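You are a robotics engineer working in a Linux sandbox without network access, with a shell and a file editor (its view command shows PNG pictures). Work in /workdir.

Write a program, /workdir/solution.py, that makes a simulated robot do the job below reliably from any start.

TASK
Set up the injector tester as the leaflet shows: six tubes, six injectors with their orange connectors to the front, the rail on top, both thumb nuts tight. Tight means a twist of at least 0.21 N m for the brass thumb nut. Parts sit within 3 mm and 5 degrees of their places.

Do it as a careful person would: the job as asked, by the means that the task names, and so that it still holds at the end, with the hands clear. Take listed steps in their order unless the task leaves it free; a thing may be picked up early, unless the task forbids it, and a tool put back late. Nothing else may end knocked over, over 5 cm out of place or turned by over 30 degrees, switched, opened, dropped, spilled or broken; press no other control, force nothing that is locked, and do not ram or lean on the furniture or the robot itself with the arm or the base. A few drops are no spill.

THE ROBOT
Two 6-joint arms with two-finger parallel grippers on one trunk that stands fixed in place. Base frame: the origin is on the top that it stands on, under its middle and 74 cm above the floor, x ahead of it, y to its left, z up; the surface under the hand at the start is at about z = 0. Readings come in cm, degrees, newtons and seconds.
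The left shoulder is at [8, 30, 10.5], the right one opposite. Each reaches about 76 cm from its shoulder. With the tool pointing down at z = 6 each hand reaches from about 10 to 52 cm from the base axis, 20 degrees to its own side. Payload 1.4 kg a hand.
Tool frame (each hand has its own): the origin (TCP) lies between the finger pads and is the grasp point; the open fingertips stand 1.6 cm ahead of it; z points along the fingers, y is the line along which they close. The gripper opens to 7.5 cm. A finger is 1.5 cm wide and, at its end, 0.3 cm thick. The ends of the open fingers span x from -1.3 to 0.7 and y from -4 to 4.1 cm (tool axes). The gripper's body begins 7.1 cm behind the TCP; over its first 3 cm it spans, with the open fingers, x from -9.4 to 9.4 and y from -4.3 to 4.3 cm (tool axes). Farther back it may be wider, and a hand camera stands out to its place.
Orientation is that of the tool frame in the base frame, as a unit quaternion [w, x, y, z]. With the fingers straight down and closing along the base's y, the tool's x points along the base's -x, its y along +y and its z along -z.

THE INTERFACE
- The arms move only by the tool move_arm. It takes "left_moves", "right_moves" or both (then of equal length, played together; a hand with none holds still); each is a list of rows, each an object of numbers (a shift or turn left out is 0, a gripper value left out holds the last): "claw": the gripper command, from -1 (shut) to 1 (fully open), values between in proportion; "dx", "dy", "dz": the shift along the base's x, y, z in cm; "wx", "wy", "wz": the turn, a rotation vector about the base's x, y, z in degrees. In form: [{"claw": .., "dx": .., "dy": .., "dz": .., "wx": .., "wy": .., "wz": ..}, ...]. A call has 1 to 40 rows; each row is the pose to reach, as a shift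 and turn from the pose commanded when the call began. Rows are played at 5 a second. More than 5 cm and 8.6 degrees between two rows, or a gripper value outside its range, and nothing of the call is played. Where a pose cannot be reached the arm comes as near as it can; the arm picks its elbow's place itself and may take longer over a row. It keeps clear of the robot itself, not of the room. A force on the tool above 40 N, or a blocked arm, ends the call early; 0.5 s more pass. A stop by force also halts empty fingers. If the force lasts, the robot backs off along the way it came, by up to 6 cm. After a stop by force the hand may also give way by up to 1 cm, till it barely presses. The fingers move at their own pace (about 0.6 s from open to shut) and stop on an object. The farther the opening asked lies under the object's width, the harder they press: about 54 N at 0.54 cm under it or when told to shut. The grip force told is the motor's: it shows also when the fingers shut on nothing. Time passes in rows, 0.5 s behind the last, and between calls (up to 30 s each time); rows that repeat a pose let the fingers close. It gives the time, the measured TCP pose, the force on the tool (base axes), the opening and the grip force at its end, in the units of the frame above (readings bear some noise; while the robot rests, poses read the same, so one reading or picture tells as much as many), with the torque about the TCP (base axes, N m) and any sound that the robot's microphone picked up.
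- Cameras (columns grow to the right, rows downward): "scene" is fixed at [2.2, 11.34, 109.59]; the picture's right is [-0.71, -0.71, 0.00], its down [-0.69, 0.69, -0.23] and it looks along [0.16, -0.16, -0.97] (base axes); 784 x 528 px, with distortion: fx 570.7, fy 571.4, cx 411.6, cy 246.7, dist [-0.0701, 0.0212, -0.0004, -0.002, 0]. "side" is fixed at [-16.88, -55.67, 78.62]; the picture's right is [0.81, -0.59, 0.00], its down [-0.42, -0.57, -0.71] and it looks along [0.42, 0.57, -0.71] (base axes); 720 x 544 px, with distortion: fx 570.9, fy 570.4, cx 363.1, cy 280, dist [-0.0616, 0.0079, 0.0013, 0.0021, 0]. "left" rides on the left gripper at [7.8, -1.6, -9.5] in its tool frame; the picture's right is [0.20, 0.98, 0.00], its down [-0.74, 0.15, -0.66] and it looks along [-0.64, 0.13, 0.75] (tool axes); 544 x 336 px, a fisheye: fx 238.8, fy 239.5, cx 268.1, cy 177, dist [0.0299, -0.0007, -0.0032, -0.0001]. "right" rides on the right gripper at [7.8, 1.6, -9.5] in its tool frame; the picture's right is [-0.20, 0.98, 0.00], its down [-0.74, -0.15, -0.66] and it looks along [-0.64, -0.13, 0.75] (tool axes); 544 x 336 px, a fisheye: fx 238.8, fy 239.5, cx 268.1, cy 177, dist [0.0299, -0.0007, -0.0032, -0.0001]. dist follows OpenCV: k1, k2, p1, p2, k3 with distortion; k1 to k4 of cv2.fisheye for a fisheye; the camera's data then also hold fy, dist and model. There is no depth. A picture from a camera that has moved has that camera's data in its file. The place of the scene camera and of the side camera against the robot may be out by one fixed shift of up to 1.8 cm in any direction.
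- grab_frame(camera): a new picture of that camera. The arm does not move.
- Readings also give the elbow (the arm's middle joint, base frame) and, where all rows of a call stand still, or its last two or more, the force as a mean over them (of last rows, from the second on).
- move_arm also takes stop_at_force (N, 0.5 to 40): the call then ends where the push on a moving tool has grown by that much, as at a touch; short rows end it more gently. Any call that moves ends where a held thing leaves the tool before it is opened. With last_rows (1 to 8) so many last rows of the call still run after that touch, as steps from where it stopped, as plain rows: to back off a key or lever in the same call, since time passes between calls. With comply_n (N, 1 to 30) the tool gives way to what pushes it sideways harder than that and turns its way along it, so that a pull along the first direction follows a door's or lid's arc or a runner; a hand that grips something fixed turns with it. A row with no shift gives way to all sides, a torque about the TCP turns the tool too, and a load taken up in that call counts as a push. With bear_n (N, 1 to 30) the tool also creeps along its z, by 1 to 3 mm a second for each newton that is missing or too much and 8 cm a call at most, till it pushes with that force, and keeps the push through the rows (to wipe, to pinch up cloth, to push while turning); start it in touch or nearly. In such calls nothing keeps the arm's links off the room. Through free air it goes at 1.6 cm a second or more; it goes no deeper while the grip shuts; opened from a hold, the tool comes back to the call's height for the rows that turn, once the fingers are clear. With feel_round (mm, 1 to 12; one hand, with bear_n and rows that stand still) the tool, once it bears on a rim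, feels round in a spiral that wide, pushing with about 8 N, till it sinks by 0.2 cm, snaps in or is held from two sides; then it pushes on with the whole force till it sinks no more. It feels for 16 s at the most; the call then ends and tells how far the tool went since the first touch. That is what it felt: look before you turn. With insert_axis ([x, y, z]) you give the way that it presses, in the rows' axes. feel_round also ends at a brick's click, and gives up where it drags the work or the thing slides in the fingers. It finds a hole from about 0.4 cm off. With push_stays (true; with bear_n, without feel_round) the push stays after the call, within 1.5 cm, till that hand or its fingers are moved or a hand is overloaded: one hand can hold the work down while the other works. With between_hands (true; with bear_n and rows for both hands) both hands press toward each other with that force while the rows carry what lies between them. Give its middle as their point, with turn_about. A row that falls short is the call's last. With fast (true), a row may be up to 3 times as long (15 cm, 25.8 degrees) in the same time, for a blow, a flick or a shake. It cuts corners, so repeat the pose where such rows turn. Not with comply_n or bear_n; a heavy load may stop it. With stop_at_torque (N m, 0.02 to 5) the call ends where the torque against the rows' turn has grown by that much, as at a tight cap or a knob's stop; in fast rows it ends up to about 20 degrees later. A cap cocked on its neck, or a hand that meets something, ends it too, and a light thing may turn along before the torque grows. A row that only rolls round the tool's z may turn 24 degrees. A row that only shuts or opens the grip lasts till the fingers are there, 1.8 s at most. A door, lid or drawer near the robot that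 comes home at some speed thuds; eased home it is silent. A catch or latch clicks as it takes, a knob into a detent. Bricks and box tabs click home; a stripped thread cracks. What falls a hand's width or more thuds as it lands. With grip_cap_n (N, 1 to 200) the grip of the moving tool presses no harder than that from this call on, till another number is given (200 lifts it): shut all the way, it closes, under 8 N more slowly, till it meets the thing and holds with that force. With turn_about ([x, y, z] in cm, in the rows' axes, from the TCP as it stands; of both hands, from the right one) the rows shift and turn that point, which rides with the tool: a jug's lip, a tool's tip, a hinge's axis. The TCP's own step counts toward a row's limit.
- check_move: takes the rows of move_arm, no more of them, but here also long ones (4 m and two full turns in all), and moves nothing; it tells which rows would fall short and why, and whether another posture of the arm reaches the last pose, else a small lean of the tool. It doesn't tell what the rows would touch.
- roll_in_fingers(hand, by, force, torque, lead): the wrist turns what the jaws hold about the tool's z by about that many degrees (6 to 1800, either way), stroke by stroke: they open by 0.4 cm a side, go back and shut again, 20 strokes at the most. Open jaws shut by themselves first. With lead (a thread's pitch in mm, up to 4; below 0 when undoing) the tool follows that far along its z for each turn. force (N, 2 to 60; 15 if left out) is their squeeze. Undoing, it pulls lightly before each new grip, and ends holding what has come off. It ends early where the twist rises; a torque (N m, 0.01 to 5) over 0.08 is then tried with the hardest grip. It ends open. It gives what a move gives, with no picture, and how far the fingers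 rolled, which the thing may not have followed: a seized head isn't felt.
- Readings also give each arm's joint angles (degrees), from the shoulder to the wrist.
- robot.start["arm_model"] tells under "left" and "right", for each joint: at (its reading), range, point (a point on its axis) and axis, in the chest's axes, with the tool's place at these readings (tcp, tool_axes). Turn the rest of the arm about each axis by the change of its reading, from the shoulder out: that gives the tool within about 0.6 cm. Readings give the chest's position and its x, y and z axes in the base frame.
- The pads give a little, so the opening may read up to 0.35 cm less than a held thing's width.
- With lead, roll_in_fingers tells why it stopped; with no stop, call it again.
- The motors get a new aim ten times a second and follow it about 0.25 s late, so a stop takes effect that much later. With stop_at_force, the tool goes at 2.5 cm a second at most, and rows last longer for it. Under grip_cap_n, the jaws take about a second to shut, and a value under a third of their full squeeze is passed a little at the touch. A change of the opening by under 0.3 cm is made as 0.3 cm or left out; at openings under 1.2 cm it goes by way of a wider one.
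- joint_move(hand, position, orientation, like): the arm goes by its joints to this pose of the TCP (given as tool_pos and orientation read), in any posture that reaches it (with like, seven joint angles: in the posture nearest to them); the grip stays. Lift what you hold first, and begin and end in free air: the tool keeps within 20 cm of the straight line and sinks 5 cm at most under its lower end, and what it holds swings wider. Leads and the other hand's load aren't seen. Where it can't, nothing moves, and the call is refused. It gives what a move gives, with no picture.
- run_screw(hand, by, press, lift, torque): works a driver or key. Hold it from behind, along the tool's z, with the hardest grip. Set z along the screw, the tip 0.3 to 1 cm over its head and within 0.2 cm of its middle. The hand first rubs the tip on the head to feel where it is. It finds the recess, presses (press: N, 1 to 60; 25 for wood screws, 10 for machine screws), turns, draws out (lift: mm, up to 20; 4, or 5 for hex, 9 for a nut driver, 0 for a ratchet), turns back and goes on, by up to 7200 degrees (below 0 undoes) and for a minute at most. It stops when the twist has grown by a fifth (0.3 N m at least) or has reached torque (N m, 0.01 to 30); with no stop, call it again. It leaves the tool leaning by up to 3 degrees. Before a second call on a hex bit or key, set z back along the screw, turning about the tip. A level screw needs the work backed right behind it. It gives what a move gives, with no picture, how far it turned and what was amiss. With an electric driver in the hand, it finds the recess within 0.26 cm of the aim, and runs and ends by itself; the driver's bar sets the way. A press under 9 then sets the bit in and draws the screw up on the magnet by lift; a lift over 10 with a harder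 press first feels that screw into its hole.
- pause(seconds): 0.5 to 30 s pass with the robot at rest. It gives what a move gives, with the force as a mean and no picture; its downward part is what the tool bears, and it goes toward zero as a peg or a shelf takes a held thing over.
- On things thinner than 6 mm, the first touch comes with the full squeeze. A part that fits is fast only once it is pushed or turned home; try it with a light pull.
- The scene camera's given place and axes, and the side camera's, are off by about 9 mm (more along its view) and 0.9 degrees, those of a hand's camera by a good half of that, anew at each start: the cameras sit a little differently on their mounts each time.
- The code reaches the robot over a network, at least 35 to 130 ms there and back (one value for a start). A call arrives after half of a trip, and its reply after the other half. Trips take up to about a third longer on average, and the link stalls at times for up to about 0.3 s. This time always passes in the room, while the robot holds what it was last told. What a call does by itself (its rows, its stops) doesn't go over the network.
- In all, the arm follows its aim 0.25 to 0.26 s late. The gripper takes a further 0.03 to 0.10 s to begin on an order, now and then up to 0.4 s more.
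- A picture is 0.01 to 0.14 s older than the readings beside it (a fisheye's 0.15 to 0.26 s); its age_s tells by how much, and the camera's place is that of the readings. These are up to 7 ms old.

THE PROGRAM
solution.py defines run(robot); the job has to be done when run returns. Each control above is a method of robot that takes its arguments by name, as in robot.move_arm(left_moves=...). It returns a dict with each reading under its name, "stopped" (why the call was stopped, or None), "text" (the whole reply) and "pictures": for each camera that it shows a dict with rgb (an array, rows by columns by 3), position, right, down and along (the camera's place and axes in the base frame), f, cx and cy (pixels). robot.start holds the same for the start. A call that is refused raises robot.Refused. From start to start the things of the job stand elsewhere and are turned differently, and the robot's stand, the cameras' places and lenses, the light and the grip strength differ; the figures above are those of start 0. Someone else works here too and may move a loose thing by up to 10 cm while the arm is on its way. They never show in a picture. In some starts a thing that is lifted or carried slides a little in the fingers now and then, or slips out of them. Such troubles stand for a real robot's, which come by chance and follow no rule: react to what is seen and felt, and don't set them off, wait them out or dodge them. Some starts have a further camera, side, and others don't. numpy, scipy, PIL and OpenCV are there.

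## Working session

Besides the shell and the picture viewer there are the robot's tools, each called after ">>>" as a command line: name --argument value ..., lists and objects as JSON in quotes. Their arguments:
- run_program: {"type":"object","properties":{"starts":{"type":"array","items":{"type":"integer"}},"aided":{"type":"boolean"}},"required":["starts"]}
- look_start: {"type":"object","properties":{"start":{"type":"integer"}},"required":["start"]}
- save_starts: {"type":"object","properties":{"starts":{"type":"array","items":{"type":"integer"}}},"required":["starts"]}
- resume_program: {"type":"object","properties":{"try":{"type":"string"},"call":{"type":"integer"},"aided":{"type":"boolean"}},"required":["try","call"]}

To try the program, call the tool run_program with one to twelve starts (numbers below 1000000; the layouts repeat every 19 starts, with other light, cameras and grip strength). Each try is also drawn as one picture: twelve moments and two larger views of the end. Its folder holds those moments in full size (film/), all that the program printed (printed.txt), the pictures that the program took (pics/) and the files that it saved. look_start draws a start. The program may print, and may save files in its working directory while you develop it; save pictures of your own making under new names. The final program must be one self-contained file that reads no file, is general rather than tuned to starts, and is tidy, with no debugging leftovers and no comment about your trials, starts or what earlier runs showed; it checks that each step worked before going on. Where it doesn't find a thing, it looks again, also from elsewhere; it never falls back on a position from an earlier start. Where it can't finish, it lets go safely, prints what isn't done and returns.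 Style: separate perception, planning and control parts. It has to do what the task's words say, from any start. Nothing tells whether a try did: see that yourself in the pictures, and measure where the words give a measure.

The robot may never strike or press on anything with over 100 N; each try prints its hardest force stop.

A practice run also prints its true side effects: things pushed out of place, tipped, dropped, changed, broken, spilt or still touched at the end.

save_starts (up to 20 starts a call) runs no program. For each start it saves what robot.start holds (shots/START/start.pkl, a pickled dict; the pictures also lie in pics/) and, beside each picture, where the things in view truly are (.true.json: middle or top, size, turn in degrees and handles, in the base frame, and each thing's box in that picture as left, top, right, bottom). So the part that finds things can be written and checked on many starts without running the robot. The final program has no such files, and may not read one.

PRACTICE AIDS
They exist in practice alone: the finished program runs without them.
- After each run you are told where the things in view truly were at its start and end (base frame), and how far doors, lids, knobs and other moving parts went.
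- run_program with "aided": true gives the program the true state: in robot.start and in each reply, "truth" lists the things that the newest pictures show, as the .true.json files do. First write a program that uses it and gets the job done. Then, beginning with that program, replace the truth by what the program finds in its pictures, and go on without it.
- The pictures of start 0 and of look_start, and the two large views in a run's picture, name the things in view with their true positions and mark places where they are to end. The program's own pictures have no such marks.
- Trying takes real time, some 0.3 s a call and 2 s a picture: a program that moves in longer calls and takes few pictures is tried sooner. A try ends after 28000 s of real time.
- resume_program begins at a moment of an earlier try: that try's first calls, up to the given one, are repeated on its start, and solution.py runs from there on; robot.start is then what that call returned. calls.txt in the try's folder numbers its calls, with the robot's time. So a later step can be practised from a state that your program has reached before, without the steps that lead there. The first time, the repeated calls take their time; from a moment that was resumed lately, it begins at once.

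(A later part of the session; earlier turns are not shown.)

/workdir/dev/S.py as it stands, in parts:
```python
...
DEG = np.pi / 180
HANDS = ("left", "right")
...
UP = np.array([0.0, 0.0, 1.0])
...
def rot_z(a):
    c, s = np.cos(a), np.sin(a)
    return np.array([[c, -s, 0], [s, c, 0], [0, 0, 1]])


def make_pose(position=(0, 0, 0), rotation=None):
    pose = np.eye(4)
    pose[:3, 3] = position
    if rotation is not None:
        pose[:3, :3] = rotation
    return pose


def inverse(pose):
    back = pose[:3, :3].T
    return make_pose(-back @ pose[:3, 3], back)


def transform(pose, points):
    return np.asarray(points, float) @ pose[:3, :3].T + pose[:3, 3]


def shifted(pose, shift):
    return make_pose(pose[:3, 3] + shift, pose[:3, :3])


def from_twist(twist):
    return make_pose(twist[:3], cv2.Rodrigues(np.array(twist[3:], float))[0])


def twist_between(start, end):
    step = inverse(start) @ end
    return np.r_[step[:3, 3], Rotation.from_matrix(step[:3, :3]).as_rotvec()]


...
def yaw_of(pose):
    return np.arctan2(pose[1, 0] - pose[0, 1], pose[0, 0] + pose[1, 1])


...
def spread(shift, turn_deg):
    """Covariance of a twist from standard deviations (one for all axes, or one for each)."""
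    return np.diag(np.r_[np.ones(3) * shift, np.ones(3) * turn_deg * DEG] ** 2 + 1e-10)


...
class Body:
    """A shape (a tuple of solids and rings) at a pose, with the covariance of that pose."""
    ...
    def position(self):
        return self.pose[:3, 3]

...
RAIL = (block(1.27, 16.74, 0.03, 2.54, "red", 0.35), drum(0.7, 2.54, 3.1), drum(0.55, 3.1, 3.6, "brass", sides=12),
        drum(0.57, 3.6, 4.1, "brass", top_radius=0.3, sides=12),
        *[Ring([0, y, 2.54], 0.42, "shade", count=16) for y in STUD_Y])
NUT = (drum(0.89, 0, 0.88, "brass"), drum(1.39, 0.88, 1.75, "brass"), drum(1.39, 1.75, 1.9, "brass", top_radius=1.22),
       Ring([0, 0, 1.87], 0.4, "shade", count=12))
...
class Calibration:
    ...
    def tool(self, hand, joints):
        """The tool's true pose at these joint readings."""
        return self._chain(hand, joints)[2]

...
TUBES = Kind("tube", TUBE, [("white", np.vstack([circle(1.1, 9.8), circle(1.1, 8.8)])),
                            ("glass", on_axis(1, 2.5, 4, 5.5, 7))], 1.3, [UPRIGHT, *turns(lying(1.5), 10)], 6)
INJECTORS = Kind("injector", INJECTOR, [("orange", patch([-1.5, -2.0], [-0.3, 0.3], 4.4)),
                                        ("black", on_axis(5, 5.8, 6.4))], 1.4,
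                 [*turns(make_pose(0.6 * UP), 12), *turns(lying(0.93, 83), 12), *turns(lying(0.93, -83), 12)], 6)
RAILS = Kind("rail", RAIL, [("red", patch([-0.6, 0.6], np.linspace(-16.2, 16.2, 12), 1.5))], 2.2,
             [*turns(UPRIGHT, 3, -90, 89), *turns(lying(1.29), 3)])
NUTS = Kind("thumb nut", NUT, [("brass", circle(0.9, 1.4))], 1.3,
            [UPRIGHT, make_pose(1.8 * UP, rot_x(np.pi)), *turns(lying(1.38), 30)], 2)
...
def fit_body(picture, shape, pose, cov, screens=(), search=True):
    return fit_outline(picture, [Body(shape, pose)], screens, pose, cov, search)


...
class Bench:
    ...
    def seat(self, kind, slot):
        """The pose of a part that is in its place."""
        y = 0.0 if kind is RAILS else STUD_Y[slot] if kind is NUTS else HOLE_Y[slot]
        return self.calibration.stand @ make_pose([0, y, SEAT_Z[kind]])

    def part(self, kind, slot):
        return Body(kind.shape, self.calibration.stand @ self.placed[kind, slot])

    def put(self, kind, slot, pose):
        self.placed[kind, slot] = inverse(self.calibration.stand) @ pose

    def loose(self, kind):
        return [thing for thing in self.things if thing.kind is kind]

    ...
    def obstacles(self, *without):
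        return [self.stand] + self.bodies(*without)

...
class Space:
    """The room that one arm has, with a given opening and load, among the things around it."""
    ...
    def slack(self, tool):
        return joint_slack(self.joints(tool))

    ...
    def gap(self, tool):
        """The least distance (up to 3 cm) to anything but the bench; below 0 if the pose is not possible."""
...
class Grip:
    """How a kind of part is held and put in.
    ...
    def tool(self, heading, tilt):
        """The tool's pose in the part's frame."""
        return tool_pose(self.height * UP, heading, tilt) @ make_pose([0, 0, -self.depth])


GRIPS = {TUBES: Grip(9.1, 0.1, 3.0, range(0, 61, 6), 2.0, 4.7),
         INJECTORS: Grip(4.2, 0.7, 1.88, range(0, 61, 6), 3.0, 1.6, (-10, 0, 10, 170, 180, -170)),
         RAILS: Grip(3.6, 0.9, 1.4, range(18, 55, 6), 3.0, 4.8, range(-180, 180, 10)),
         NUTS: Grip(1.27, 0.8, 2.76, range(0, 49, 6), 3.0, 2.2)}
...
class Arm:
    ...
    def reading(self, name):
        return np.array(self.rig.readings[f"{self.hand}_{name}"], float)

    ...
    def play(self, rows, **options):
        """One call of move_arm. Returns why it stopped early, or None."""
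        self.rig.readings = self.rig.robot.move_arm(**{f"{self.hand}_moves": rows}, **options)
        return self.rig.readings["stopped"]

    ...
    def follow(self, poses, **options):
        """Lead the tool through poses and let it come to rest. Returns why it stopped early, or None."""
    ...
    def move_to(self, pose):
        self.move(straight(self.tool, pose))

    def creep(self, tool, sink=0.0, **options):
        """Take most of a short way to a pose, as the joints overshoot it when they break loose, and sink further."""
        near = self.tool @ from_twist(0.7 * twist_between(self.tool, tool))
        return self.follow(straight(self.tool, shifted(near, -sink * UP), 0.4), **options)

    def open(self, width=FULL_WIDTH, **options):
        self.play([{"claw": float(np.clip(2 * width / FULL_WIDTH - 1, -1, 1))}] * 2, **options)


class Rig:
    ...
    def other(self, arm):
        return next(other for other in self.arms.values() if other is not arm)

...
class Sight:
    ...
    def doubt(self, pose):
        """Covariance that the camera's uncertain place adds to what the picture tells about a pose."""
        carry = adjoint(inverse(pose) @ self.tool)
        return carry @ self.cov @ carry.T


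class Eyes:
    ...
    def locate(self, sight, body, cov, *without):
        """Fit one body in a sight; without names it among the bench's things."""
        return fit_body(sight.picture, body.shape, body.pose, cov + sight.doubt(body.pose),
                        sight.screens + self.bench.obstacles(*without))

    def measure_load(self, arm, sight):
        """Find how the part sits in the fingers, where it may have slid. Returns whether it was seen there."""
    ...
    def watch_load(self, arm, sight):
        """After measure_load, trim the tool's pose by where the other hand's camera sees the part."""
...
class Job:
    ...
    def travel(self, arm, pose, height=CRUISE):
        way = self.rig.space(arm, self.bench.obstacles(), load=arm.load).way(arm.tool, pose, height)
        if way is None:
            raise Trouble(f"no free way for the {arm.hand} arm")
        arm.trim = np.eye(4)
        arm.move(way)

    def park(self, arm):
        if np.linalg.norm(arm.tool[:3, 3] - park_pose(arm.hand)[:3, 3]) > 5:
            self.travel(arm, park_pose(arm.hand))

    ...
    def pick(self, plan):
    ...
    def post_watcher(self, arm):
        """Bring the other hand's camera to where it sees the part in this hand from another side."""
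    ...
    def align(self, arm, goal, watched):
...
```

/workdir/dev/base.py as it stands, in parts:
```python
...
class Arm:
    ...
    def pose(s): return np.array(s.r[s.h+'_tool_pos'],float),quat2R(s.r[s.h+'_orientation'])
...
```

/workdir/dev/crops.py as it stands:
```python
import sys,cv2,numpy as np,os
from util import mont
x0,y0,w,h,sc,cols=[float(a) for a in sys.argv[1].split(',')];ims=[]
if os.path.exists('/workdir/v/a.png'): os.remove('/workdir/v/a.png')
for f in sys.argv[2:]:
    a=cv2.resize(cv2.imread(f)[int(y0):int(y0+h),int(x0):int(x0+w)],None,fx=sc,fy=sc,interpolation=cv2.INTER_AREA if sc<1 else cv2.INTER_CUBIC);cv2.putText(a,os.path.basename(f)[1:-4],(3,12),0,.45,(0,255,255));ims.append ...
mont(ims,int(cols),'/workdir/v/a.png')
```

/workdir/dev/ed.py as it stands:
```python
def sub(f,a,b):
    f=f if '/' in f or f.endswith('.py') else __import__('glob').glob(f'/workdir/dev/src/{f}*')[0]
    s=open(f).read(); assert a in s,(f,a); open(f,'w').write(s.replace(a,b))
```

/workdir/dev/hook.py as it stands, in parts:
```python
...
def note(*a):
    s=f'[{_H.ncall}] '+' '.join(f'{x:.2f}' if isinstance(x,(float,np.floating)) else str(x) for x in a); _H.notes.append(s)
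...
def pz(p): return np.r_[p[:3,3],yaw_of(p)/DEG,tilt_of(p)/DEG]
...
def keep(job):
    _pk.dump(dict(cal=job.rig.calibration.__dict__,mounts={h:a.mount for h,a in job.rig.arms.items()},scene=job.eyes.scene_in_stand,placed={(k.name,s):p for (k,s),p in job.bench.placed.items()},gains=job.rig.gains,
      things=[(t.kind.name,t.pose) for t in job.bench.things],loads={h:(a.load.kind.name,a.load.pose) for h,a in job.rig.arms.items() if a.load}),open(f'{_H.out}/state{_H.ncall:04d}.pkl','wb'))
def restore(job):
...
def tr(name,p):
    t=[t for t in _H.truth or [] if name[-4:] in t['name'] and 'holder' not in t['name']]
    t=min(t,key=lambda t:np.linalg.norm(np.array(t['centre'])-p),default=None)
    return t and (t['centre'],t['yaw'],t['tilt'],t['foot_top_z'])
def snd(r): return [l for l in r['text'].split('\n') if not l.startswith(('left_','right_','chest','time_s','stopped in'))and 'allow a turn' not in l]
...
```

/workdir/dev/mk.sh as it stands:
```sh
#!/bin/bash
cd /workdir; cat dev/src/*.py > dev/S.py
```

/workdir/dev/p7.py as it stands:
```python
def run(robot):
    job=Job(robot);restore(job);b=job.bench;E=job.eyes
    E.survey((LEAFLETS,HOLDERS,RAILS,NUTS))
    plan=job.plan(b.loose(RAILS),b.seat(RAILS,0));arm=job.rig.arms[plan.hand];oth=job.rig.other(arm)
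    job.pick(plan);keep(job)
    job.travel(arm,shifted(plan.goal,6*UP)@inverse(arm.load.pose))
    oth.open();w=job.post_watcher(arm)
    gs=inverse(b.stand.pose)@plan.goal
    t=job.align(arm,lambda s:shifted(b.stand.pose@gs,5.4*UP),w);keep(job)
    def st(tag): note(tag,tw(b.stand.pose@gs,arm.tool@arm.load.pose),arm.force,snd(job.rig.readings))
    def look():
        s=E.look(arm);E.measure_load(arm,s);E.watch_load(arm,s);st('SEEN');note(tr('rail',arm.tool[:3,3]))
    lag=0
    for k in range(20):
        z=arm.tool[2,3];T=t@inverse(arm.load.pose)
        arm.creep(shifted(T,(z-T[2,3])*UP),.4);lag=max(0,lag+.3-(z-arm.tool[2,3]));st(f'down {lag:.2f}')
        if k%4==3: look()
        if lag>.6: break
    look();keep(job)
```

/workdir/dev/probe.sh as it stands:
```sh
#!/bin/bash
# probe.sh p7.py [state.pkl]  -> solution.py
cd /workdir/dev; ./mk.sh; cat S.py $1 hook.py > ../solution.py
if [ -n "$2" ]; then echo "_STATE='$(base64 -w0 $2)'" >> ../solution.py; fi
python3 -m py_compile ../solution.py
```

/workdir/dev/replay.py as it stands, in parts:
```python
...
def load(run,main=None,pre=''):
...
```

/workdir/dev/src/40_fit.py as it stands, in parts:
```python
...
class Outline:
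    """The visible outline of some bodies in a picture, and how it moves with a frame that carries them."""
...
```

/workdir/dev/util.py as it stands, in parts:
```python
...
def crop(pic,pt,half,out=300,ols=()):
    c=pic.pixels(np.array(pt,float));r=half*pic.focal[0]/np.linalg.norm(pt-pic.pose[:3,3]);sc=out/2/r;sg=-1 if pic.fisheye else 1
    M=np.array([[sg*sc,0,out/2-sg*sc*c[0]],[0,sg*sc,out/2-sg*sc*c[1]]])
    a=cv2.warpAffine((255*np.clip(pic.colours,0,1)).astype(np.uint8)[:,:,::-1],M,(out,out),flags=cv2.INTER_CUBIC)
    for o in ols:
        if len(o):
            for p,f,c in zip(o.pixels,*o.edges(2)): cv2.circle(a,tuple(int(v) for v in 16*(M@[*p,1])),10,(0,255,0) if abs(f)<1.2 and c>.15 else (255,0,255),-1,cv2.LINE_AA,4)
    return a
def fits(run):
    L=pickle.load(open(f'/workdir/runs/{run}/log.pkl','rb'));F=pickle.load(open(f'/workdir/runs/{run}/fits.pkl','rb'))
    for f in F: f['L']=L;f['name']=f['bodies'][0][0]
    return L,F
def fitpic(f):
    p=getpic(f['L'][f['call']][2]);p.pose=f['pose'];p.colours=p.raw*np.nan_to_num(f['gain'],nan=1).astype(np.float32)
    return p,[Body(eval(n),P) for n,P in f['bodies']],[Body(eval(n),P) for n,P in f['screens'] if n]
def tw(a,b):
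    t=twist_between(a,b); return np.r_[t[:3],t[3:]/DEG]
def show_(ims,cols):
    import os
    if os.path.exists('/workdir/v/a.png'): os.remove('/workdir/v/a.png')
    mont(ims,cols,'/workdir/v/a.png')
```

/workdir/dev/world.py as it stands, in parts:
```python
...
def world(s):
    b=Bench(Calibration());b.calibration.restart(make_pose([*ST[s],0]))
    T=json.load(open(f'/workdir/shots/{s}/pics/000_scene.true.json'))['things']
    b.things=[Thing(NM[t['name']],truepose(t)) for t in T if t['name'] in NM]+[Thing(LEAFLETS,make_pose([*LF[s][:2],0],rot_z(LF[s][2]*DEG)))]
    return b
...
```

```bash
cd /workdir/runs; cat $(ls -d * | tail -1)/notes.txt | grep -v " load " | cut -c1-170
```

```text
[1] survey [('thu', 57, 20, 0), ('thu', 50, -31, 0), ('rai', 49, 2, 0), ('hol', 27, -40, 0), ('lea', 58, -10, 0)]
[5] pick rail 0.82 193 [-0.08 -0.2  -0.12 -0.09 -0.04 -0.4 ]
[7] pick rail 0.81 189 [-0.02  0.12 -0.01  0.02 -0.02 -0.03]
[9] pick rail 0.83 193 [-0.15  0.07 -0.03 -0.06 -0.02  0.06]
[11] gripped 1.33 [-1.1 -1.2  0.2] 53.3
[12] lifted 1.33 [-3.7 -3.1 -5.3]
[16] watcher 0.02 [-22.99  12.     3.02]
[20] look right 764 0.92 [-0.01  0.09  0.01  0.27  0.28 -0.26]
[21] look left 1515 0.85 [ 0.07 -0.23 -0.02  0.34  0.16  0.17]
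[21] watch 0.92 212 [-0.12 -0.08  0.25 -1.06  0.53  0.41] [0.07 0.06 0.08] [0.07 0.07 0.08]
[21] align [-0.05 -0.17  0.11 -1.54  1.34 -0.01] ([31.6, -5.0, 23.3], -90.0, 2, [20.8, 25.8])
[23] look right 746 0.92 [ 0.    0.07  0.01  0.24  0.34 -0.25]
[24] look left 1513 0.86 [ 0.04 -0.13 -0.02  0.13  0.07  0.13]
[24] watch 0.92 213 [-0.12 -0.08  0.24 -1.14  0.51  0.42] [0.07 0.06 0.08] [0.07 0.07 0.08]
[24] align [-0.04 -0.03  0.01 -0.57  0.53  0.16] ([31.6, -4.9, 23.2], -90.0, 1, [21.0, 25.4])
[26] look right 744 0.93 [-0.01  0.19  0.02  0.11  0.41 -0.46]
[27] look left 1512 0.86 [ 0.04 -0.13 -0.01  0.14  0.07  0.11]
[27] watch 0.92 212 [-0.13 -0.08  0.22 -1.15  0.52  0.43] [0.07 0.06 0.08] [0.07 0.07 0.08]
[27] align [-0.05 -0.01  0.01 -0.32  0.27  0.35] ([31.5, -4.9, 23.2], -90.0, 1, [21.1, 25.4])
[29] look right 744 0.93 [-0.    0.16  0.03  0.06  0.31 -0.39]
[30] look left 1513 0.86 [ 0.04 -0.13 -0.02  0.14  0.06  0.11]
[30] watch 0.91 212 [-0.13 -0.08  0.24 -1.13  0.52  0.42] [0.07 0.06 0.08] [0.07 0.07 0.08]
[30] align [-0.02  0.02 -0.08 -0.01 -0.04  0.28] ([31.5, -4.8, 23.1], -90.0, 1, [21.1, 25.2])
[32] look right 735 0.92 [-0.    0.16  0.05  0.12  0.28 -0.37]
[33] look left 1512 0.86 [ 0.05 -0.13 -0.02  0.15  0.04  0.09]
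[33] watch 0.92 212 [-0.14 -0.07  0.21 -1.09  0.64  0.47] [0.07 0.06 0.08] [0.07 0.07 0.08]
[33] align [ 0.02  0.05  0.03  0.1  -0.14  0.25] ([31.6, -4.8, 23.2], -90.0, 1, [21.1, 25.4])
[35] look right 732 0.92 [-0.01  0.16  0.05  0.13  0.24 -0.37]
[36] look left 1511 0.86 [ 0.05 -0.13 -0.01  0.15  0.03  0.1 ]
[36] watch 0.92 212 [-0.14 -0.08  0.21 -1.12  0.64  0.48] [0.07 0.06 0.08] [0.07 0.07 0.08]
[36] align [ 0.03  0.06  0.04  0.13 -0.18  0.27] ([31.6, -4.8, 23.3], -90.0, 1, [21.2, 25.4])
[38] down 0.00 [-0.05 -0.01  5.04 -0.05  0.06 -0.19] [ 2.4  1.5 -1.2] []
[39] down 0.00 [-0.05 -0.09  4.61 -0.26  0.19 -0.18] [3.5 1.9 0.2] []
[40] down 0.00 [-0.03 -0.12  4.2  -0.15  0.01 -0.21] [ 1.9  2.3 -0.6] []
[41] down 0.00 [-0.03 -0.08  3.73 -0.27  0.2  -0.18] [ 1.7  1.6 -0.7] []
[42] look right 747 0.91 [ 0.03  0.18  0.01  0.19  0.29 -0.42]
[43] look left 1477 0.86 [ 0.04 -0.13 -0.01  0.14  0.06  0.09]
[43] watch 0.62 222 [-0.08 -0.03  0.17 -0.7   0.04  0.04] [0.07 0.06 0.07] [0.07 0.06 0.08]
[43] SEEN [-0.07 -0.09  3.74  0.34 -0.61  0.15] [ 1.7  1.6 -0.7] []
[43] ([31.5, -5.0, 21.5], -90.0, 1, [19.4, 23.7])
[44] down 0.00 [-0.03 -0.12  3.42  0.39 -0.41  0.03] [ 0.8  1.1 -1.9] []
[45] down 0.00 [-0.12 -0.05  3.01 -0.03  0.15  0.25] [ 1.5  0.7 -1.6] []
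[46] down 0.00 [-0.09 -0.05  2.45 -0.32  0.4   0.21] [ 0.8  0.2 -1.5] []
[47] down 0.00 [-0.08 -0.07  2.05 -0.18  0.23  0.09] [ 1.6  1.9 -1.1] []
[48] look right 665 0.86 [ 0.06  0.15  0.03  0.19  0.3  -0.46]
[49] look left 1416 0.85 [ 0.03 -0.13 -0.02  0.13  0.05  0.08]
[49] watch 0.36 214 [-0.06 -0.    0.07 -0.4  -0.05 -0.09] [0.07 0.06 0.08] [0.07 0.06 0.08]
[49] SEEN [-0.14 -0.24  2.14 -0.42 -0.14 -0.  ] [ 1.6  1.9 -1.1] []
[49] ([31.6, -4.9, 19.8], -90.0, 0, [17.7, 22.0])
[50] down 0.01 [-0.17 -0.19  1.85 -0.42 -0.15 -0.  ] [ 0.4 -0.4 -2.1] []
[51] down 0.00 [-0.11 -0.22  1.26 -0.42  0.19 -0.26] [ 1.3  0.6 -1.3] []
[52] down 0.00 [-0.09 -0.23  0.82 -0.24  0.17 -0.35] [ 0.8  1.4 -1.7] []
[53] down 0.00 [-0.17 -0.16  0.38 -0.39  0.34 -0.22] [ 0.7 -0.6  0.3] []
[54] look right 631 0.80 [ 0.12  0.08 -0.02  0.17  0.32 -0.41]
[55] look left 1189 0.79 [ 0.02 -0.12 -0.02  0.16  0.07  0.1 ]
[55] watch 0.66 221 [-0.04 -0.01  0.04 -0.31 -0.07 -0.05] [0.07 0.06 0.08] [0.07 0.06 0.08]
[55] SEEN [-0.1  -0.2   0.37 -0.17  0.36  0.12] [ 0.7 -0.6  0.3] []
[55] ([31.5, -5.0, 18.1], -90.0, 1, [16.0, 20.2])
[56] down 0.23 [-0.11 -0.16  0.3   0.04  0.23  0.11] [-0.3 -1.4  5.5] []
[57] down 0.40 [-0.11 -0.08  0.18  0.46 -0.27  0.23] [-3.2 -5.2 11.1] []
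[58] down 0.61 [-0.11 -0.06  0.09  0.35 -0.3   0.15] [-7.3 -9.3 13.8] []
[59] look right 653 0.77 [ 0.07 -0.02 -0.23  0.24 -0.12 -0.34]
[60] look left 1179 0.80 [ 0.01 -0.15 -0.03  0.25  0.06  0.13]
[60] watch 0.64 221 [-0.07 -0.01  0.02 -0.33  0.12 -0.  ] [0.07 0.06 0.08] [0.07 0.06 0.08]
[60] SEEN [-0.07 -0.19  0.32  0.05 -0.31  0.19] [-7.3 -9.3 13.8] []
[60] ([31.5, -5.0, 18.1], -90.0, 0, [16.0, 20.1])
[60] calls 60 real 116.34 in calls 95.80
```

```bash
cd /workdir/dev; grep " load " ../runs/012_start10/notes.txt | cut -c1-150 | sed -n '1,3p;8,9p'; ls ../runs/012_start10/state*; cat > t3.py <<'E'
from util import *
L,F=fits('012_start10');ims=[]
for c in (35,):
    f=[f for f in F if f['call']==c and f['name']=='RAIL'][0];p,B,Sc=fitpic(f);P=f['result']@inverse(f['frame'])@B[0].pose
    g=[f for f in F if f['call']==c+1 and f['name']=='RAIL'][0];Q=g['result']@inverse(g['frame'])@g['bodies'][0][1]
    for X in (P,Q):
        print(transform(inverse(f['frame'])@X,[0,0,3.6]),(inverse(f['frame'])@X)[1,2]/DEG)
        m=fit_body(p,RAIL,X,spread(.2,1),Sc,False);print(m.quality,tw(X,m.pose),np.sqrt(np.diag(m.cov)))
        o=Outline(p,[Body(RAIL,X)],Sc,X);ims+=[crop(p,transform(P,q),h,290,[o]) for q,h in (([0,15.2,1.5],3),([0,0,2.2],2.6),([0,-7,1.3],3))]
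show_(ims,3)
E
python3 t3.py
```

```text
[13] load 0.77 192 [ 0.04  0.01 -0.01 -0.4   0.15  0.25] or 0.78 [ 0.12  0.   -0.07 -0.11 -0.12  0.01]
[20] load 0.79 192 [ 0.16  0.01  0.17 -0.34  0.73 -0.34] or 0.80 [ 0.15  0.    0.2  -0.2   0.73 -0.35]
[23] load 0.82 192 [ 0.01  0.    0.02  0.04 -0.01  0.03] or 0.82 [ 0.01  0.    0.02  0.06 -0.02  0.02]
[42] load 0.79 193 [-0.01 -0.    0.01 -0.14 -0.43 -0.1 ] or 0.81 [ 0.01  0.    0.    0.05 -0.62 -0.26]
[48] load 0.75 188 [ 0.01  0.01 -0.01 -0.3   0.03 -0.03] or 0.75 [ 0.03  0.01 -0.04 -0.26 -0.06 -0.11]
../runs/012_start10/state0013.pkl
../runs/012_start10/state0037.pkl
../runs/012_start10/state0060.pkl
[ 0.24  -0.001  1.093] 0.17524424333760585
0.7938144329896907 [ 0.004  0.04  -0.001 -0.003 -0.312 -0.002] [0.038 0.094 0.032 0.003 0.015 0.004]
[ 0.11  -0.053  1.298] -1.0333610192781917
0.8134715025906736 [-0.076 -0.049  0.098 -0.11  -0.416 -0.216] [0.04  0.096 0.032 0.003 0.015 0.004]
```

View /workdir/v/a.png

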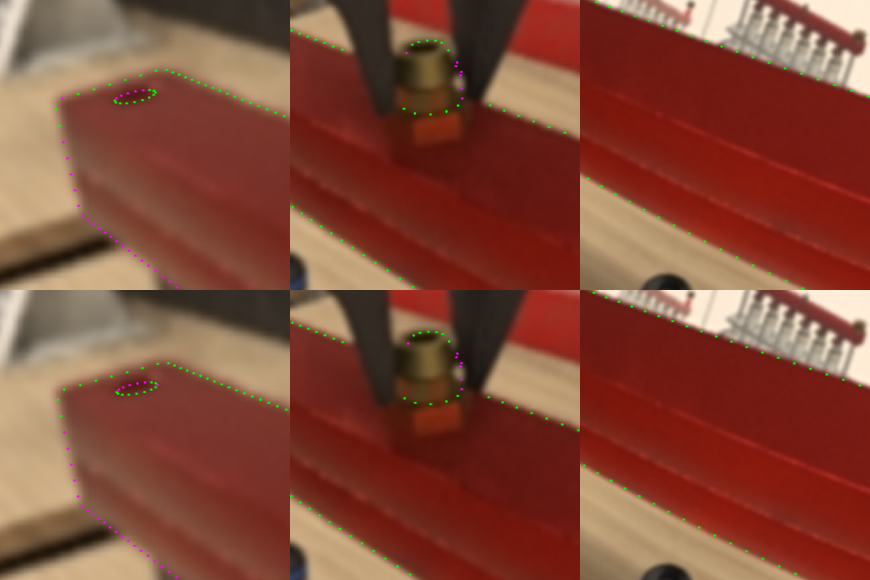

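```bash
cd /workdir/dev; python3 - <<'E'
from ed import sub
sub('75','''        own = sight.cov + arm.load.cov + spread(0.04, 0.1)
        both = own + view.doubt(arm.tool)
''','''        in_hand = 4 * arm.load.cov + spread(0.06, 0.3)
        both = sight.cov + in_hand + view.doubt(arm.tool)
''')
sub('75','''            arm.trim = arm.trim @ from_twist(own @ np.linalg.solve(both, twist_between(arm.tool, match.pose)))
''','''            pull = np.linalg.solve(both, twist_between(arm.tool, match.pose))
            arm.trim, arm.load.pose = arm.trim @ from_twist(sight.cov @ pull), from_twist(in_hand @ pull) @ arm.load.pose
''')
sub('75',', np.sqrt(np.diag(own))[:3], np.sqrt(np.diag(both))[:3])',')')
sub('75',"trim the tool's pose by where","correct the part's pose by where")
sub('75',"camera sees the part.","camera sees it.")
sub('57','RAILS: 15.8, NUTS: 18.2','RAILS: 16.0, NUTS: 18.6')
E
./mk.sh; cat > t2.py <<'E'
from world import *
Z=np.zeros((0,4))
def runs(ok):
    out=[];
    for h in ok:
        if out and h-out[-1][1]<=5: out[-1][1]=h
        else: out.append([h,h])
    return ','.join(f'{a}..{b}' for a,b in out)
for s in (10,9,13,18):
    b=world(s)
    for k in (TUBES,INJECTORS,RAILS):
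        for t in b.loose(k): b.things.remove(t)
        for i in range(k.number): b.put(k,i,b.seat(k,i))
    for slot in (0,1):
      for h in HANDS:
        sp=Space(h,b.calibration,b.obstacles(),Z,3.8);out=[]
        for tilt in (12,24,36,48,60):
            ok=[hd_ for hd_ in range(-175,180,5) for t in [b.seat(NUTS,slot)@GRIPS[NUTS].tool(hd_*DEG,tilt*DEG)] if sp.slack(shifted(t,2.2*UP))>3 and sp.slack(t)>3 and sp.gap(t)>.1]
            if ok: out.append(f't{tilt}:{runs(ok)}')
        if out: print(s,slot,h[0],*out)
E
python3 t2.py
```

```text
10 0 l t24:-85..10 t36:-95..20 t48:-100..25 t60:-100..25
10 0 r t36:20..95 t48:5..85,110..115 t60:-5..80,115..120
10 1 l t48:-85..-40 t60:-80..-15
10 1 r t24:-25..70 t36:-35..80 t48:-35..80 t60:-35..80
9 0 l t24:-25..70 t36:-35..80 t48:-35..70 t60:-35..65
9 1 l t24:-85..5 t36:-95..20 t48:-85..25 t60:-80..25
9 1 r t36:15..100 t48:0..115 t60:-5..120
13 0 l t24:-95..-5 t36:-105..5 t48:-105..5 t60:-105..0
13 0 r t36:20..120 t48:10..85,110..130 t60:5..80,115..135
13 1 l t48:-115..-110,-85..-30 t60:-130..-115,-80..-15
13 1 r t24:5..65 t36:-5..75 t48:-5..75 t60:-5..70
18 0 l t24:-10..80 t36:-20..90 t48:-20..70 t60:-20..65
18 1 l t24:-85..5 t36:-95..15 t48:-85..20 t60:-80..15
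18 1 r t36:30..100 t48:10..120 t60:5..125
```

```bash
cd /workdir/dev; cat > p8.py <<'E'
GRIPS[NUTS]=Grip(1.39,0.6,2.78,(30,),3.0,2.0)
def run(robot):
    job=Job(robot);restore(job);b=job.bench;E=job.eyes;arm=job.rig.arms['right'];oth=job.rig.other(arm)
    for k in range(3):
        arm.play([{'dz':-.4}]*2);note('press',arm.tool[:3,3],arm.force,snd(job.rig.readings))
    E.look(oth);note(tr('rail',arm.tool[:3,3]))
    arm.play([{'dz':2.2}]*2);note(arm.force);arm.open(3);arm.load=None;b.put(RAILS,0,b.seat(RAILS,0));arm.move_to(shifted(arm.tool,3*UP))
    E.look(oth);note(tr('rail',arm.tool[:3,3]));job.park(oth);keep(job)
    slot=1;seat=b.seat(NUTS,slot)
    plan=job.plan([min(b.loose(NUTS),key=lambda t:t.position[1])],seat,('right',));job.pick(plan)
    g=GRIPS[NUTS]
    def goal(s=None,h=2.6):
        T=b.seat(NUTS,slot)@g.tool(68*DEG,30*DEG)
        return make_pose(b.seat(NUTS,slot)[:3,3]+h*UP,rot_z(yaw_of(T@arm.load.pose)))
    job.travel(arm,goal(h=3.2)@inverse(arm.load.pose));w=job.post_watcher(arm)
    t=job.align(arm,goal,w);keep(job)
    def st(tag): note(tag,pz(inverse(b.seat(NUTS,slot))@arm.tool@arm.load.pose),arm.force,arm.reading('wrist_torque'),snd(job.rig.readings))
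    def look():
        s=E.look(arm,True);E.measure_load(arm,s);E.watch_load(arm,s);st('SEEN');note(tr(' nut',arm.tool[:3,3]))
    lag=0
    for k in range(10):
        z=arm.tool[2,3];T=t@inverse(arm.load.pose)
        arm.creep(shifted(T,(z-T[2,3])*UP),.3);lag=max(0,lag+.22-(z-arm.tool[2,3]));st(f'down {lag:.2f}')
        if lag>.3: break
    look();keep(job)
    for k in range(3):
        P=arm.tool@arm.load.pose;T=arm.tool
        arm.follow([P@make_pose([0,0,-.01*i],rot_z(-i*8*DEG))@inverse(P)@T for i in range(1,5)]);st('turn');look()
    keep(job)
    for k in range(4): arm.play([{'dz':.4}]*2);st('up')
    look()
E
./probe.sh p8.py ../runs/012_start10/state0060.pkl; tail -1 ../runs/012_start10/calls.txt
```

```text
450 862.6 s grab_frame
```

>>> resume_program --try "012_start10" --call 450 --aided true

```text
start 10: the program ran to its end; ended at 968 s after 60 calls; force stops 2, the hardest at 44 N; side effects: thumb nut is still touched; picture: runs/013_start10/film.png
truly, at the start (base frame, cm): measuring tube middle [20.9, 16.3, 5.0], turned -99.0 degrees; fuel injector middle [22.6, -36.0, 4.0], turned -76.0 degrees; measuring tube middle [25.8, 25.0, 5.0], turned 85.0 degrees; fuel injector middle [23.8, -40.9, 4.0], turned -76.0 degrees; measuring tube middle [28.1, 31.9, 5.0], turned -77.0 degrees; fuel injector middle [25.0, -45.7, 4.0], turned -76.0 degrees; measuring tube middle [31.8, 20.2, 5.0], turned -107.0 degrees; fuel injector middle [28.9, -34.4, 4.0], turned -76.0 degrees; measuring tube middle [47.7, 25.7, 5.0], turned -88.0 degrees; fuel injector middle [30.1, -39.3, 4.0], turned -76.0 degrees; measuring tube middle [34.0, 33.7, 5.0], turned -64.0 degrees; fuel injector middle [31.3, -44.1, 4.0], turned -76.0 degrees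; red fuel rail middle [48.7, 2.5, 2.1], turned -101.0 degrees; brass thumb nut middle [57.3, 19.7, 1.0], turned -58.0 degrees; brass thumb nut middle [50.1, -30.8, 1.0], turned -91.0 degrees; injector holder middle [27.5, -40.0, 1.1], turned -76.0 degrees
truly, at the end (base frame, cm): measuring tube middle [31.5, -16.5, 7.0], turned -79.0 degrees; fuel injector middle [30.8, 6.3, 13.8], turned -76.0 degrees; measuring tube middle [31.5, 6.5, 7.0], turned 105.0 degrees; fuel injector middle [30.8, 1.7, 13.8], turned -80.0 degrees; measuring tube middle [31.5, -11.9, 7.0], turned -138.0 degrees; fuel injector middle [30.7, -2.8, 13.8], turned -83.0 degrees; measuring tube middle [31.5, -7.3, 7.0], turned -107.0 degrees; fuel injector middle [30.8, -7.3, 13.8], turned -90.0 degrees; measuring tube middle [31.5, 1.9, 7.0], turned -96.0 degrees; fuel injector middle [30.8, -11.9, 13.8], turned -90.0 degrees; measuring tube middle [31.5, -2.7, 7.0], turned -71.0 degrees; fuel injector middle [30.8, -16.5, 13.8], turned -91.0 degrees; red fuel rail middle [31.5, -5.0, 18.0], turned -90.0 degrees; brass thumb nut middle [57.3, 19.7, 1.0], turned -58.0 degrees; brass thumb nut middle [31.5, -20.2, 20.2], turned -33.0 degrees; injector holder middle [27.5, -39.9, 1.1], turned -76.0 degrees
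[60] calls 60 real 124.55 in calls 108.83
```

```bash
cd /workdir/runs; cat $(ls -d * | tail -1)/notes.txt | grep -v " look " | cut -c1-150
```

```text
[1] press [31.08 -5.52 22.86] [ -6.  -13.9  34.4] ['stops so far: 1, the hardest at 41 N']
[2] press [31.03 -5.64 23.57] [-3.  -7.6 12.9] ['stops so far: 2, the hardest at 44 N']
[3] press [31.06 -5.58 23.4 ] [-1.6 -7.6 17.4] ['stops so far: 2, the hardest at 44 N']
[4] ([31.7, -5.1, 21.6], -91.0, 4, [18.3, 24.9])
[5] [-1.2 -1.7 -7.2]
[8] ([31.5, -5.0, 18.0], -90.0, 0, [16.0, 20.1])
[15] pick thumb nut 1.00 67 [ 0.12  0.14 -0.09 -0.02  0.02  0.  ]
[17] pick thumb nut 1.00 63 [ 0.03  0.12 -0.1  -0.01  0.03  0.  ]
[19] pick thumb nut 0.98 65 [-0.01  0.12 -0.02 -0.01  0.02  0.  ]
[20] gripped 2.69 [0.3 0.5 1. ] 53.0
[21] lifted 2.69 [ 0.9 -0.8 -1.9]
[22] load 0.96 54 [-0.04  0.02  0.03 -0.01 -0.05 -0.  ] or 0.94 [-0.1   0.01  0.12  0.   -0.75 -0.01]
[25] watcher 0.01 [27.16 -0.15  1.44]
[29] load 0.98 54 [-0.02  0.02  0.03 -0.01 -0.05 -0.01] or 0.96 [-0.06  0.01  0.09 -0.   -0.69 -0.  ]
[30] watch 0.48 33 [-0.04 -0.01  0.01  0.01 -0.2  -0.  ]
[30] align [ 0.11  0.17  0.5   0.16 -0.09  0.16] ([31.4, -20.2, 22.6], 56.0, 1, [21.6, 23.6])
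[32] load 0.96 53 [-0.01  0.02  0.02 -0.01 -0.05 -0.  ] or 0.96 [-0.04  0.01  0.07 -0.   -0.74 -0.  ]
[33] watch 0.38 34 [-0.   -0.    0.01  0.01  0.05 -0.01]
[33] align [-0.04 -0.    0.29 -0.12  0.06  0.18] ([31.6, -20.1, 22.4], 56.0, 1, [21.4, 23.3])
[34] down 0.00 [  0.06   0.01   2.51 147.93   0.13] [2.  0.1 0.9] [-0.05  0.02 -0.03] ['stops so far: 2, the hardest at 44 N']
[35] down 0.00 [ -0.07   0.01   2.26 148.09   0.1 ] [ 1.5 -0.8  1.9] [-0.05 -0.03 -0.04] ['stops so far: 2, the hardest at 44 N']
[36] down 0.00 [ -0.     0.01   1.98 148.05   0.12] [ 2.1 -0.1  3.1] [-0.05  0.06  0.01] ['stops so far: 2, the hardest at 44 N']
[37] down 0.00 [ -0.04   0.04   1.74 148.04   0.27] [-1.7 -1.  -0.5] [ 0.01 -0.03  0.04] ['stops so far: 2, the hardest at 44 N']
[38] down 0.00 [ -0.02  -0.11   1.42 147.57   0.44] [1.5 0.5 0.9] [-0.07  0.05 -0.02] ['stops so far: 2, the hardest at 44 N']
[39] down 0.00 [ -0.    -0.07   1.04 147.55   0.29] [2.2 0.5 1.8] [-0.05  0.04 -0.04] ['stops so far: 2, the hardest at 44 N']
[40] down 0.00 [ -0.04  -0.03   0.79 147.6    0.17] [ 2.4 -0.8  4.4] [-0.07  0.19  0.  ] ['stops so far: 2, the hardest at 44 N']
[41] down 0.15 [ -0.01  -0.01   0.72 147.5    0.56] [-1.3 -1.9  8.1] [-0.09  0.14 -0.02] ['stops so far: 2, the hardest at 44 N']
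[42] down 0.30 [ -0.03   0.02   0.65 147.74   0.31] [-2.5 -3.9 15.9] [-0.12  0.14 -0.04] ['stops so far: 2, the hardest at 44 N']
[43] down 0.31 [  0.05   0.04   0.45 147.66   0.78] [-2.3 -3.6 18. ] [-0.08  0.37 -0.02] ['stops so far: 2, the hardest at 44 N']
[44] load 0.96 54 [-0.01  0.02 -0.   -0.05 -0.07  0.02] or 0.96 [-0.01  0.02  0.01 -0.05 -0.81  0.02]
[45] watch 0.41 29 [-0.    0.   -0.05  0.   -0.08  0.  ]
[45] SEEN [  0.03  -0.     0.69 147.64   1.38] [-2.3 -3.6 18. ] [-0.08  0.37 -0.02] ['stops so far: 2, the hardest at 44 N']
[45] ([31.5, -20.2, 20.3], 54.0, 0, [19.3, 21.2])
[46] turn [ -0.02   0.06   0.58 116.57   1.34] [-4.7 -3.6 17. ] [-0.11  0.22  0.01] ['stops so far: 2, the hardest at 44 N']
[47] load 0.86 50 [-0.02  0.01 -0.01 -0.01  0.03  0.  ] or 0.82 [-0.02  0.01 -0.02 -0.01  0.57  0.  ]
[48] watch 0.82 22 [-0.04  0.   -0.02 -0.01 -0.01  0.01]
[48] SEEN [  0.08   0.02   0.71 116.66   1.83] [-4.7 -3.6 17. ] [-0.11  0.22  0.01] ['stops so far: 2, the hardest at 44 N']
[48] ([31.5, -20.2, 20.3], 23.0, 0, [19.3, 21.2])
[49] turn [ 0.09 -0.1   0.67 85.38  1.86] [-5.5 -0.4 16.6] [-0.44  0.17 -0.02] ['stops so far: 2, the hardest at 44 N']
[50] load 0.78 49 [ 0.02  0.    0.    0.01  0.07 -0.01] or 0.80 [ 0.01  0.01 -0.01  0.01  1.37 -0.01]
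[51] watch 0.93 30 [-0.05  0.02 -0.05  0.    0.11 -0.01]
[51] SEEN [ 0.09  0.03  0.73 85.67  2.08] [-5.5 -0.4 16.6] [-0.44  0.17 -0.02] ['stops so far: 2, the hardest at 44 N']
[51] ([31.5, -20.2, 20.2], -8.0, 0, [19.3, 21.2])
[52] turn [ 0.13 -0.04  0.68 61.16  0.7 ] [-4.8 -6.2  9.2] [ 0.45 -0.68  1.84] ['stops so far: 2, the hardest at 44 N']
[53] load 0.86 49 [ 0.02  0.    0.01 -0.   -0.01 -0.  ] or 0.84 [ 0.05  0.01 -0.02 -0.   -0.12 -0.  ]
[54] watch 0.84 37 [-0.01 -0.01  0.   -0.04  0.09  0.01]
[54] SEEN [ 0.1  -0.01  0.63 61.24  0.21] [-4.8 -6.2  9.2] [ 0.45 -0.68  1.84] ['stops so far: 2, the hardest at 44 N']
[54] ([31.5, -20.2, 20.2], -32.0, 0, [19.3, 21.2])
[55] up [ 0.05 -0.06  0.91 60.97  0.22] [-6.3 -6.   3. ] [ 0.63 -1.09  1.89] ['stops so far: 2, the hardest at 44 N']
[56] up [ 0.02 -0.03  0.99 60.67  0.66] [-3.3 -8.1 -5.3] [ 0.77 -1.09  1.95] ['stops so far: 2, the hardest at 44 N']
[57] up [ 0.02 -0.03  1.06 60.37  1.42] [ -2.3  -8.1 -16.4] [ 0.93 -1.31  1.99] ['stops so far: 2, the hardest at 44 N']
[58] up [ 0.01 -0.05  1.15 60.29  1.86] [ -0.9  -8.8 -26. ] [ 0.88 -1.41  1.85] ['stops so far: 2, the hardest at 44 N']
[59] load 0.80 50 [ 0.01  0.01 -0.01 -0.03 -0.11  0.01] or 0.84 [ 0.05  0.01 -0.04 -0.03 -1.34  0.01]
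[60] watch 0.87 38 [-0.04  0.02  0.06 -0.04 -0.    0.  ]
[60] SEEN [ 0.03 -0.03  0.64 60.21  2.35] [ -0.9  -8.8 -26. ] [ 0.88 -1.41  1.85] ['stops so far: 2, the hardest at 44 N']
[60] ([31.5, -20.2, 20.2], -33.0, 0, [19.3, 21.2])
[60] calls 60 real 124.55 in calls 108.83
```

```bash
cd /workdir/dev; python3 - <<'E'
import pickle
L=pickle.load(open('../runs/013_start10/log.pkl','rb'));last=None
for i,l in enumerate(L):
    T=l[2].get('truth')
    if T:
        y=sorted([(round(t['centre'][1]),t['yaw']) for t in T if t['name']=='fuel injector' and abs(t['yaw']+90)>3])
        if y!=last: print(i,y)
        last=y
E
ls ../runs/013_start10/film; python3 crops.py 0,0,1088,672,.5,2 ../runs/013_start10/o00{44_load,45_watch,53_load,54_watch}.jpg
```

```text
0 []
6 [(-3, -83.0), (2, -80.0), (6, -76.0)]
00_769s.png
01_769s.png
02_814s.png
03_814s.png
04_857s.png
05_857s.png
06_903s.png
07_903s.png
08_950s.png
09_950s.png
10_968s.png
11_968s.png
```

View /workdir/v/a.png

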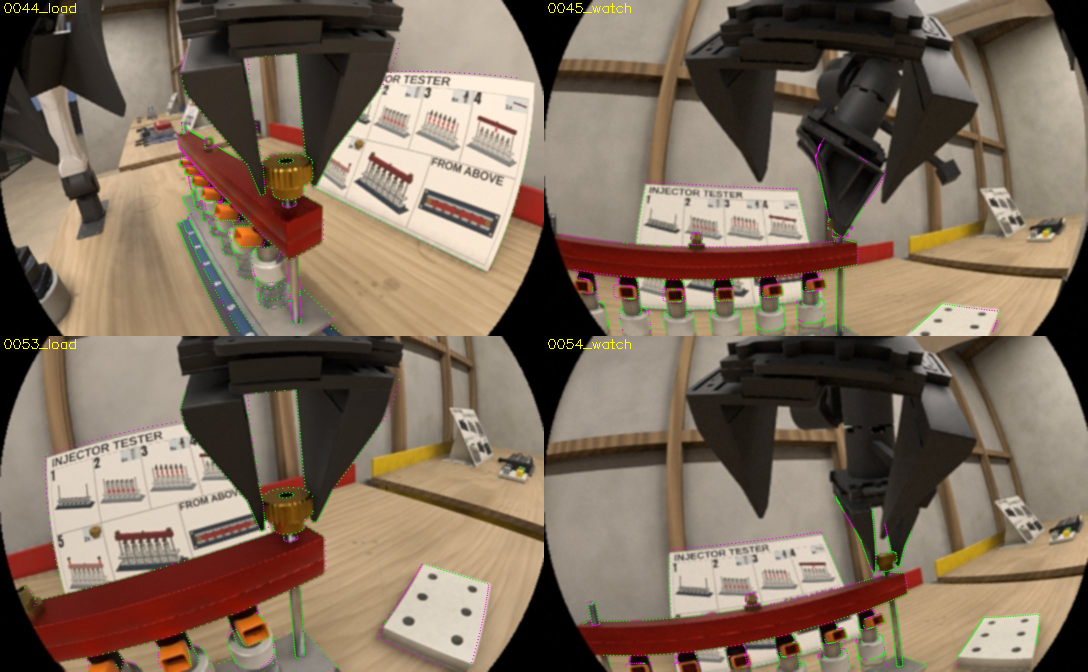

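```bash
cd /workdir/dev
cat > p9.py <<'E'
g=Grip(1.39,0.75,2.78,(30,),3.0,2.0)
def run(robot):
    job=Job(robot);restore(job);b=job.bench;E=job.eyes;arm=job.rig.arms['right'];oth=job.rig.other(arm)
    arm.play([{'dz':.4}]*2);job.park(oth);h=.7
    def at(hd,h): return shifted(b.seat(NUTS,1),h*UP)@g.tool(hd*DEG,30*DEG)
    def st(tag): note(tag,round(yaw_of(arm.tool@inverse(g.tool(0,30*DEG)))/DEG,1),arm.force,arm.reading('wrist_torque'),arm.width,arm.reading('grasp_force'),[s for s in snd(job.rig.readings) if 'so far' not in s])
    def look():
        s=E.look(arm);P=shifted(b.seat(NUTS,1),h*UP);m=E.locate(s,Body(NUT,P),spread(np.array([.02,.02,.15]),.1));note('nut',m.quality,m.pose[2,3],tr(' nut',arm.tool[:3,3]));return m.pose[2,3]-18.6
    arm.follow([at(a,h-.15) for a in np.linspace(68,-30,17)[1:]]);st('first');arm.load=None
    for k in range(30):
        arm.open(4.2);arm.follow([at(a,h) for a in np.linspace(-30,72,17)[1:]]);arm.creep(at(72,h));h=look();keep(job)
        arm.open(0,grip_cap_n=8)
        s=arm.follow([at(a,h) for a in np.linspace(72,-30,17)[1:]],stop_at_torque=.1);st(f'stroke{k}')
        if s: note(s);break
    for cap in (8,12,16,22,30,40,200):
        arm.open(4.2);arm.follow([at(a,h) for a in np.linspace(yaw_of(arm.tool@inverse(g.tool(0,30*DEG)))/DEG,50,12)[1:]]);arm.creep(at(50,h));look();st('free')
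        arm.open(0,grip_cap_n=cap);st(f'cap{cap}')
        for i in range(5):
            P=b.seat(NUTS,1);arm.follow([P@make_pose(rotation=rot_z(-j*2*DEG))@inverse(P)@arm.tool for j in range(1,5)]);st('   t')
    arm.open(4.2);look();arm.move_to(shifted(arm.tool,2*UP))
E
./probe.sh p9.py ../runs/013_start10/state0045.pkl
```

```text
(no output)
```

>>> resume_program --try "013_start10" --call 495 --aided true

```text
start 10: the program ran to its end; ended at 1433 s after 216 calls; force stops 1, the hardest at 44 N; side effects: none; picture: runs/014_start10/film.png
truly, at the start (base frame, cm): measuring tube middle [20.9, 16.3, 5.0], turned -99.0 degrees; fuel injector middle [22.6, -36.0, 4.0], turned -76.0 degrees; measuring tube middle [25.8, 25.0, 5.0], turned 85.0 degrees; fuel injector middle [23.8, -40.9, 4.0], turned -76.0 degrees; measuring tube middle [28.1, 31.9, 5.0], turned -77.0 degrees; fuel injector middle [25.0, -45.7, 4.0], turned -76.0 degrees; measuring tube middle [31.8, 20.2, 5.0], turned -107.0 degrees; fuel injector middle [28.9, -34.4, 4.0], turned -76.0 degrees; measuring tube middle [47.7, 25.7, 5.0], turned -88.0 degrees; fuel injector middle [30.1, -39.3, 4.0], turned -76.0 degrees; measuring tube middle [34.0, 33.7, 5.0], turned -64.0 degrees; fuel injector middle [31.3, -44.1, 4.0], turned -76.0 degrees; red fuel rail middle [48.7, 2.5, 2.1], turned -101.0 degrees; brass thumb nut middle [57.3, 19.7, 1.0], turned -58.0 degrees; brass thumb nut middle [50.1, -30.8, 1.0], turned -91.0 degrees; injector holder middle [27.5, -40.0, 1.1], turned -76.0 degrees
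truly, at the end (base frame, cm): measuring tube middle [31.5, -16.5, 7.0], turned -79.0 degrees; fuel injector middle [30.8, 6.3, 13.8], turned -76.0 degrees; measuring tube middle [31.5, 6.5, 7.0], turned 105.0 degrees; fuel injector middle [30.7, 1.8, 13.8], turned -80.0 degrees; measuring tube middle [31.5, -11.9, 7.0], turned -138.0 degrees; fuel injector middle [30.7, -2.8, 13.8], turned -83.0 degrees; measuring tube middle [31.5, -7.3, 7.0], turned -107.0 degrees; fuel injector middle [30.7, -7.3, 13.8], turned -89.0 degrees; measuring tube middle [31.5, 1.9, 7.0], turned -96.0 degrees; fuel injector middle [30.8, -11.9, 13.8], turned -90.0 degrees; measuring tube middle [31.5, -2.7, 7.0], turned -71.0 degrees; fuel injector middle [30.8, -16.4, 13.8], turned -91.0 degrees; red fuel rail middle [31.5, -5.0, 18.7], turned -90.0 degrees; brass thumb nut middle [57.3, 19.7, 1.0], turned -58.0 degrees; brass thumb nut middle [31.5, -20.2, 19.4], turned 126.0 degrees; injector holder middle [27.5, -39.9, 1.1], turned -76.0 degrees
[216] calls 216 real 495.70 in calls 471.79
```

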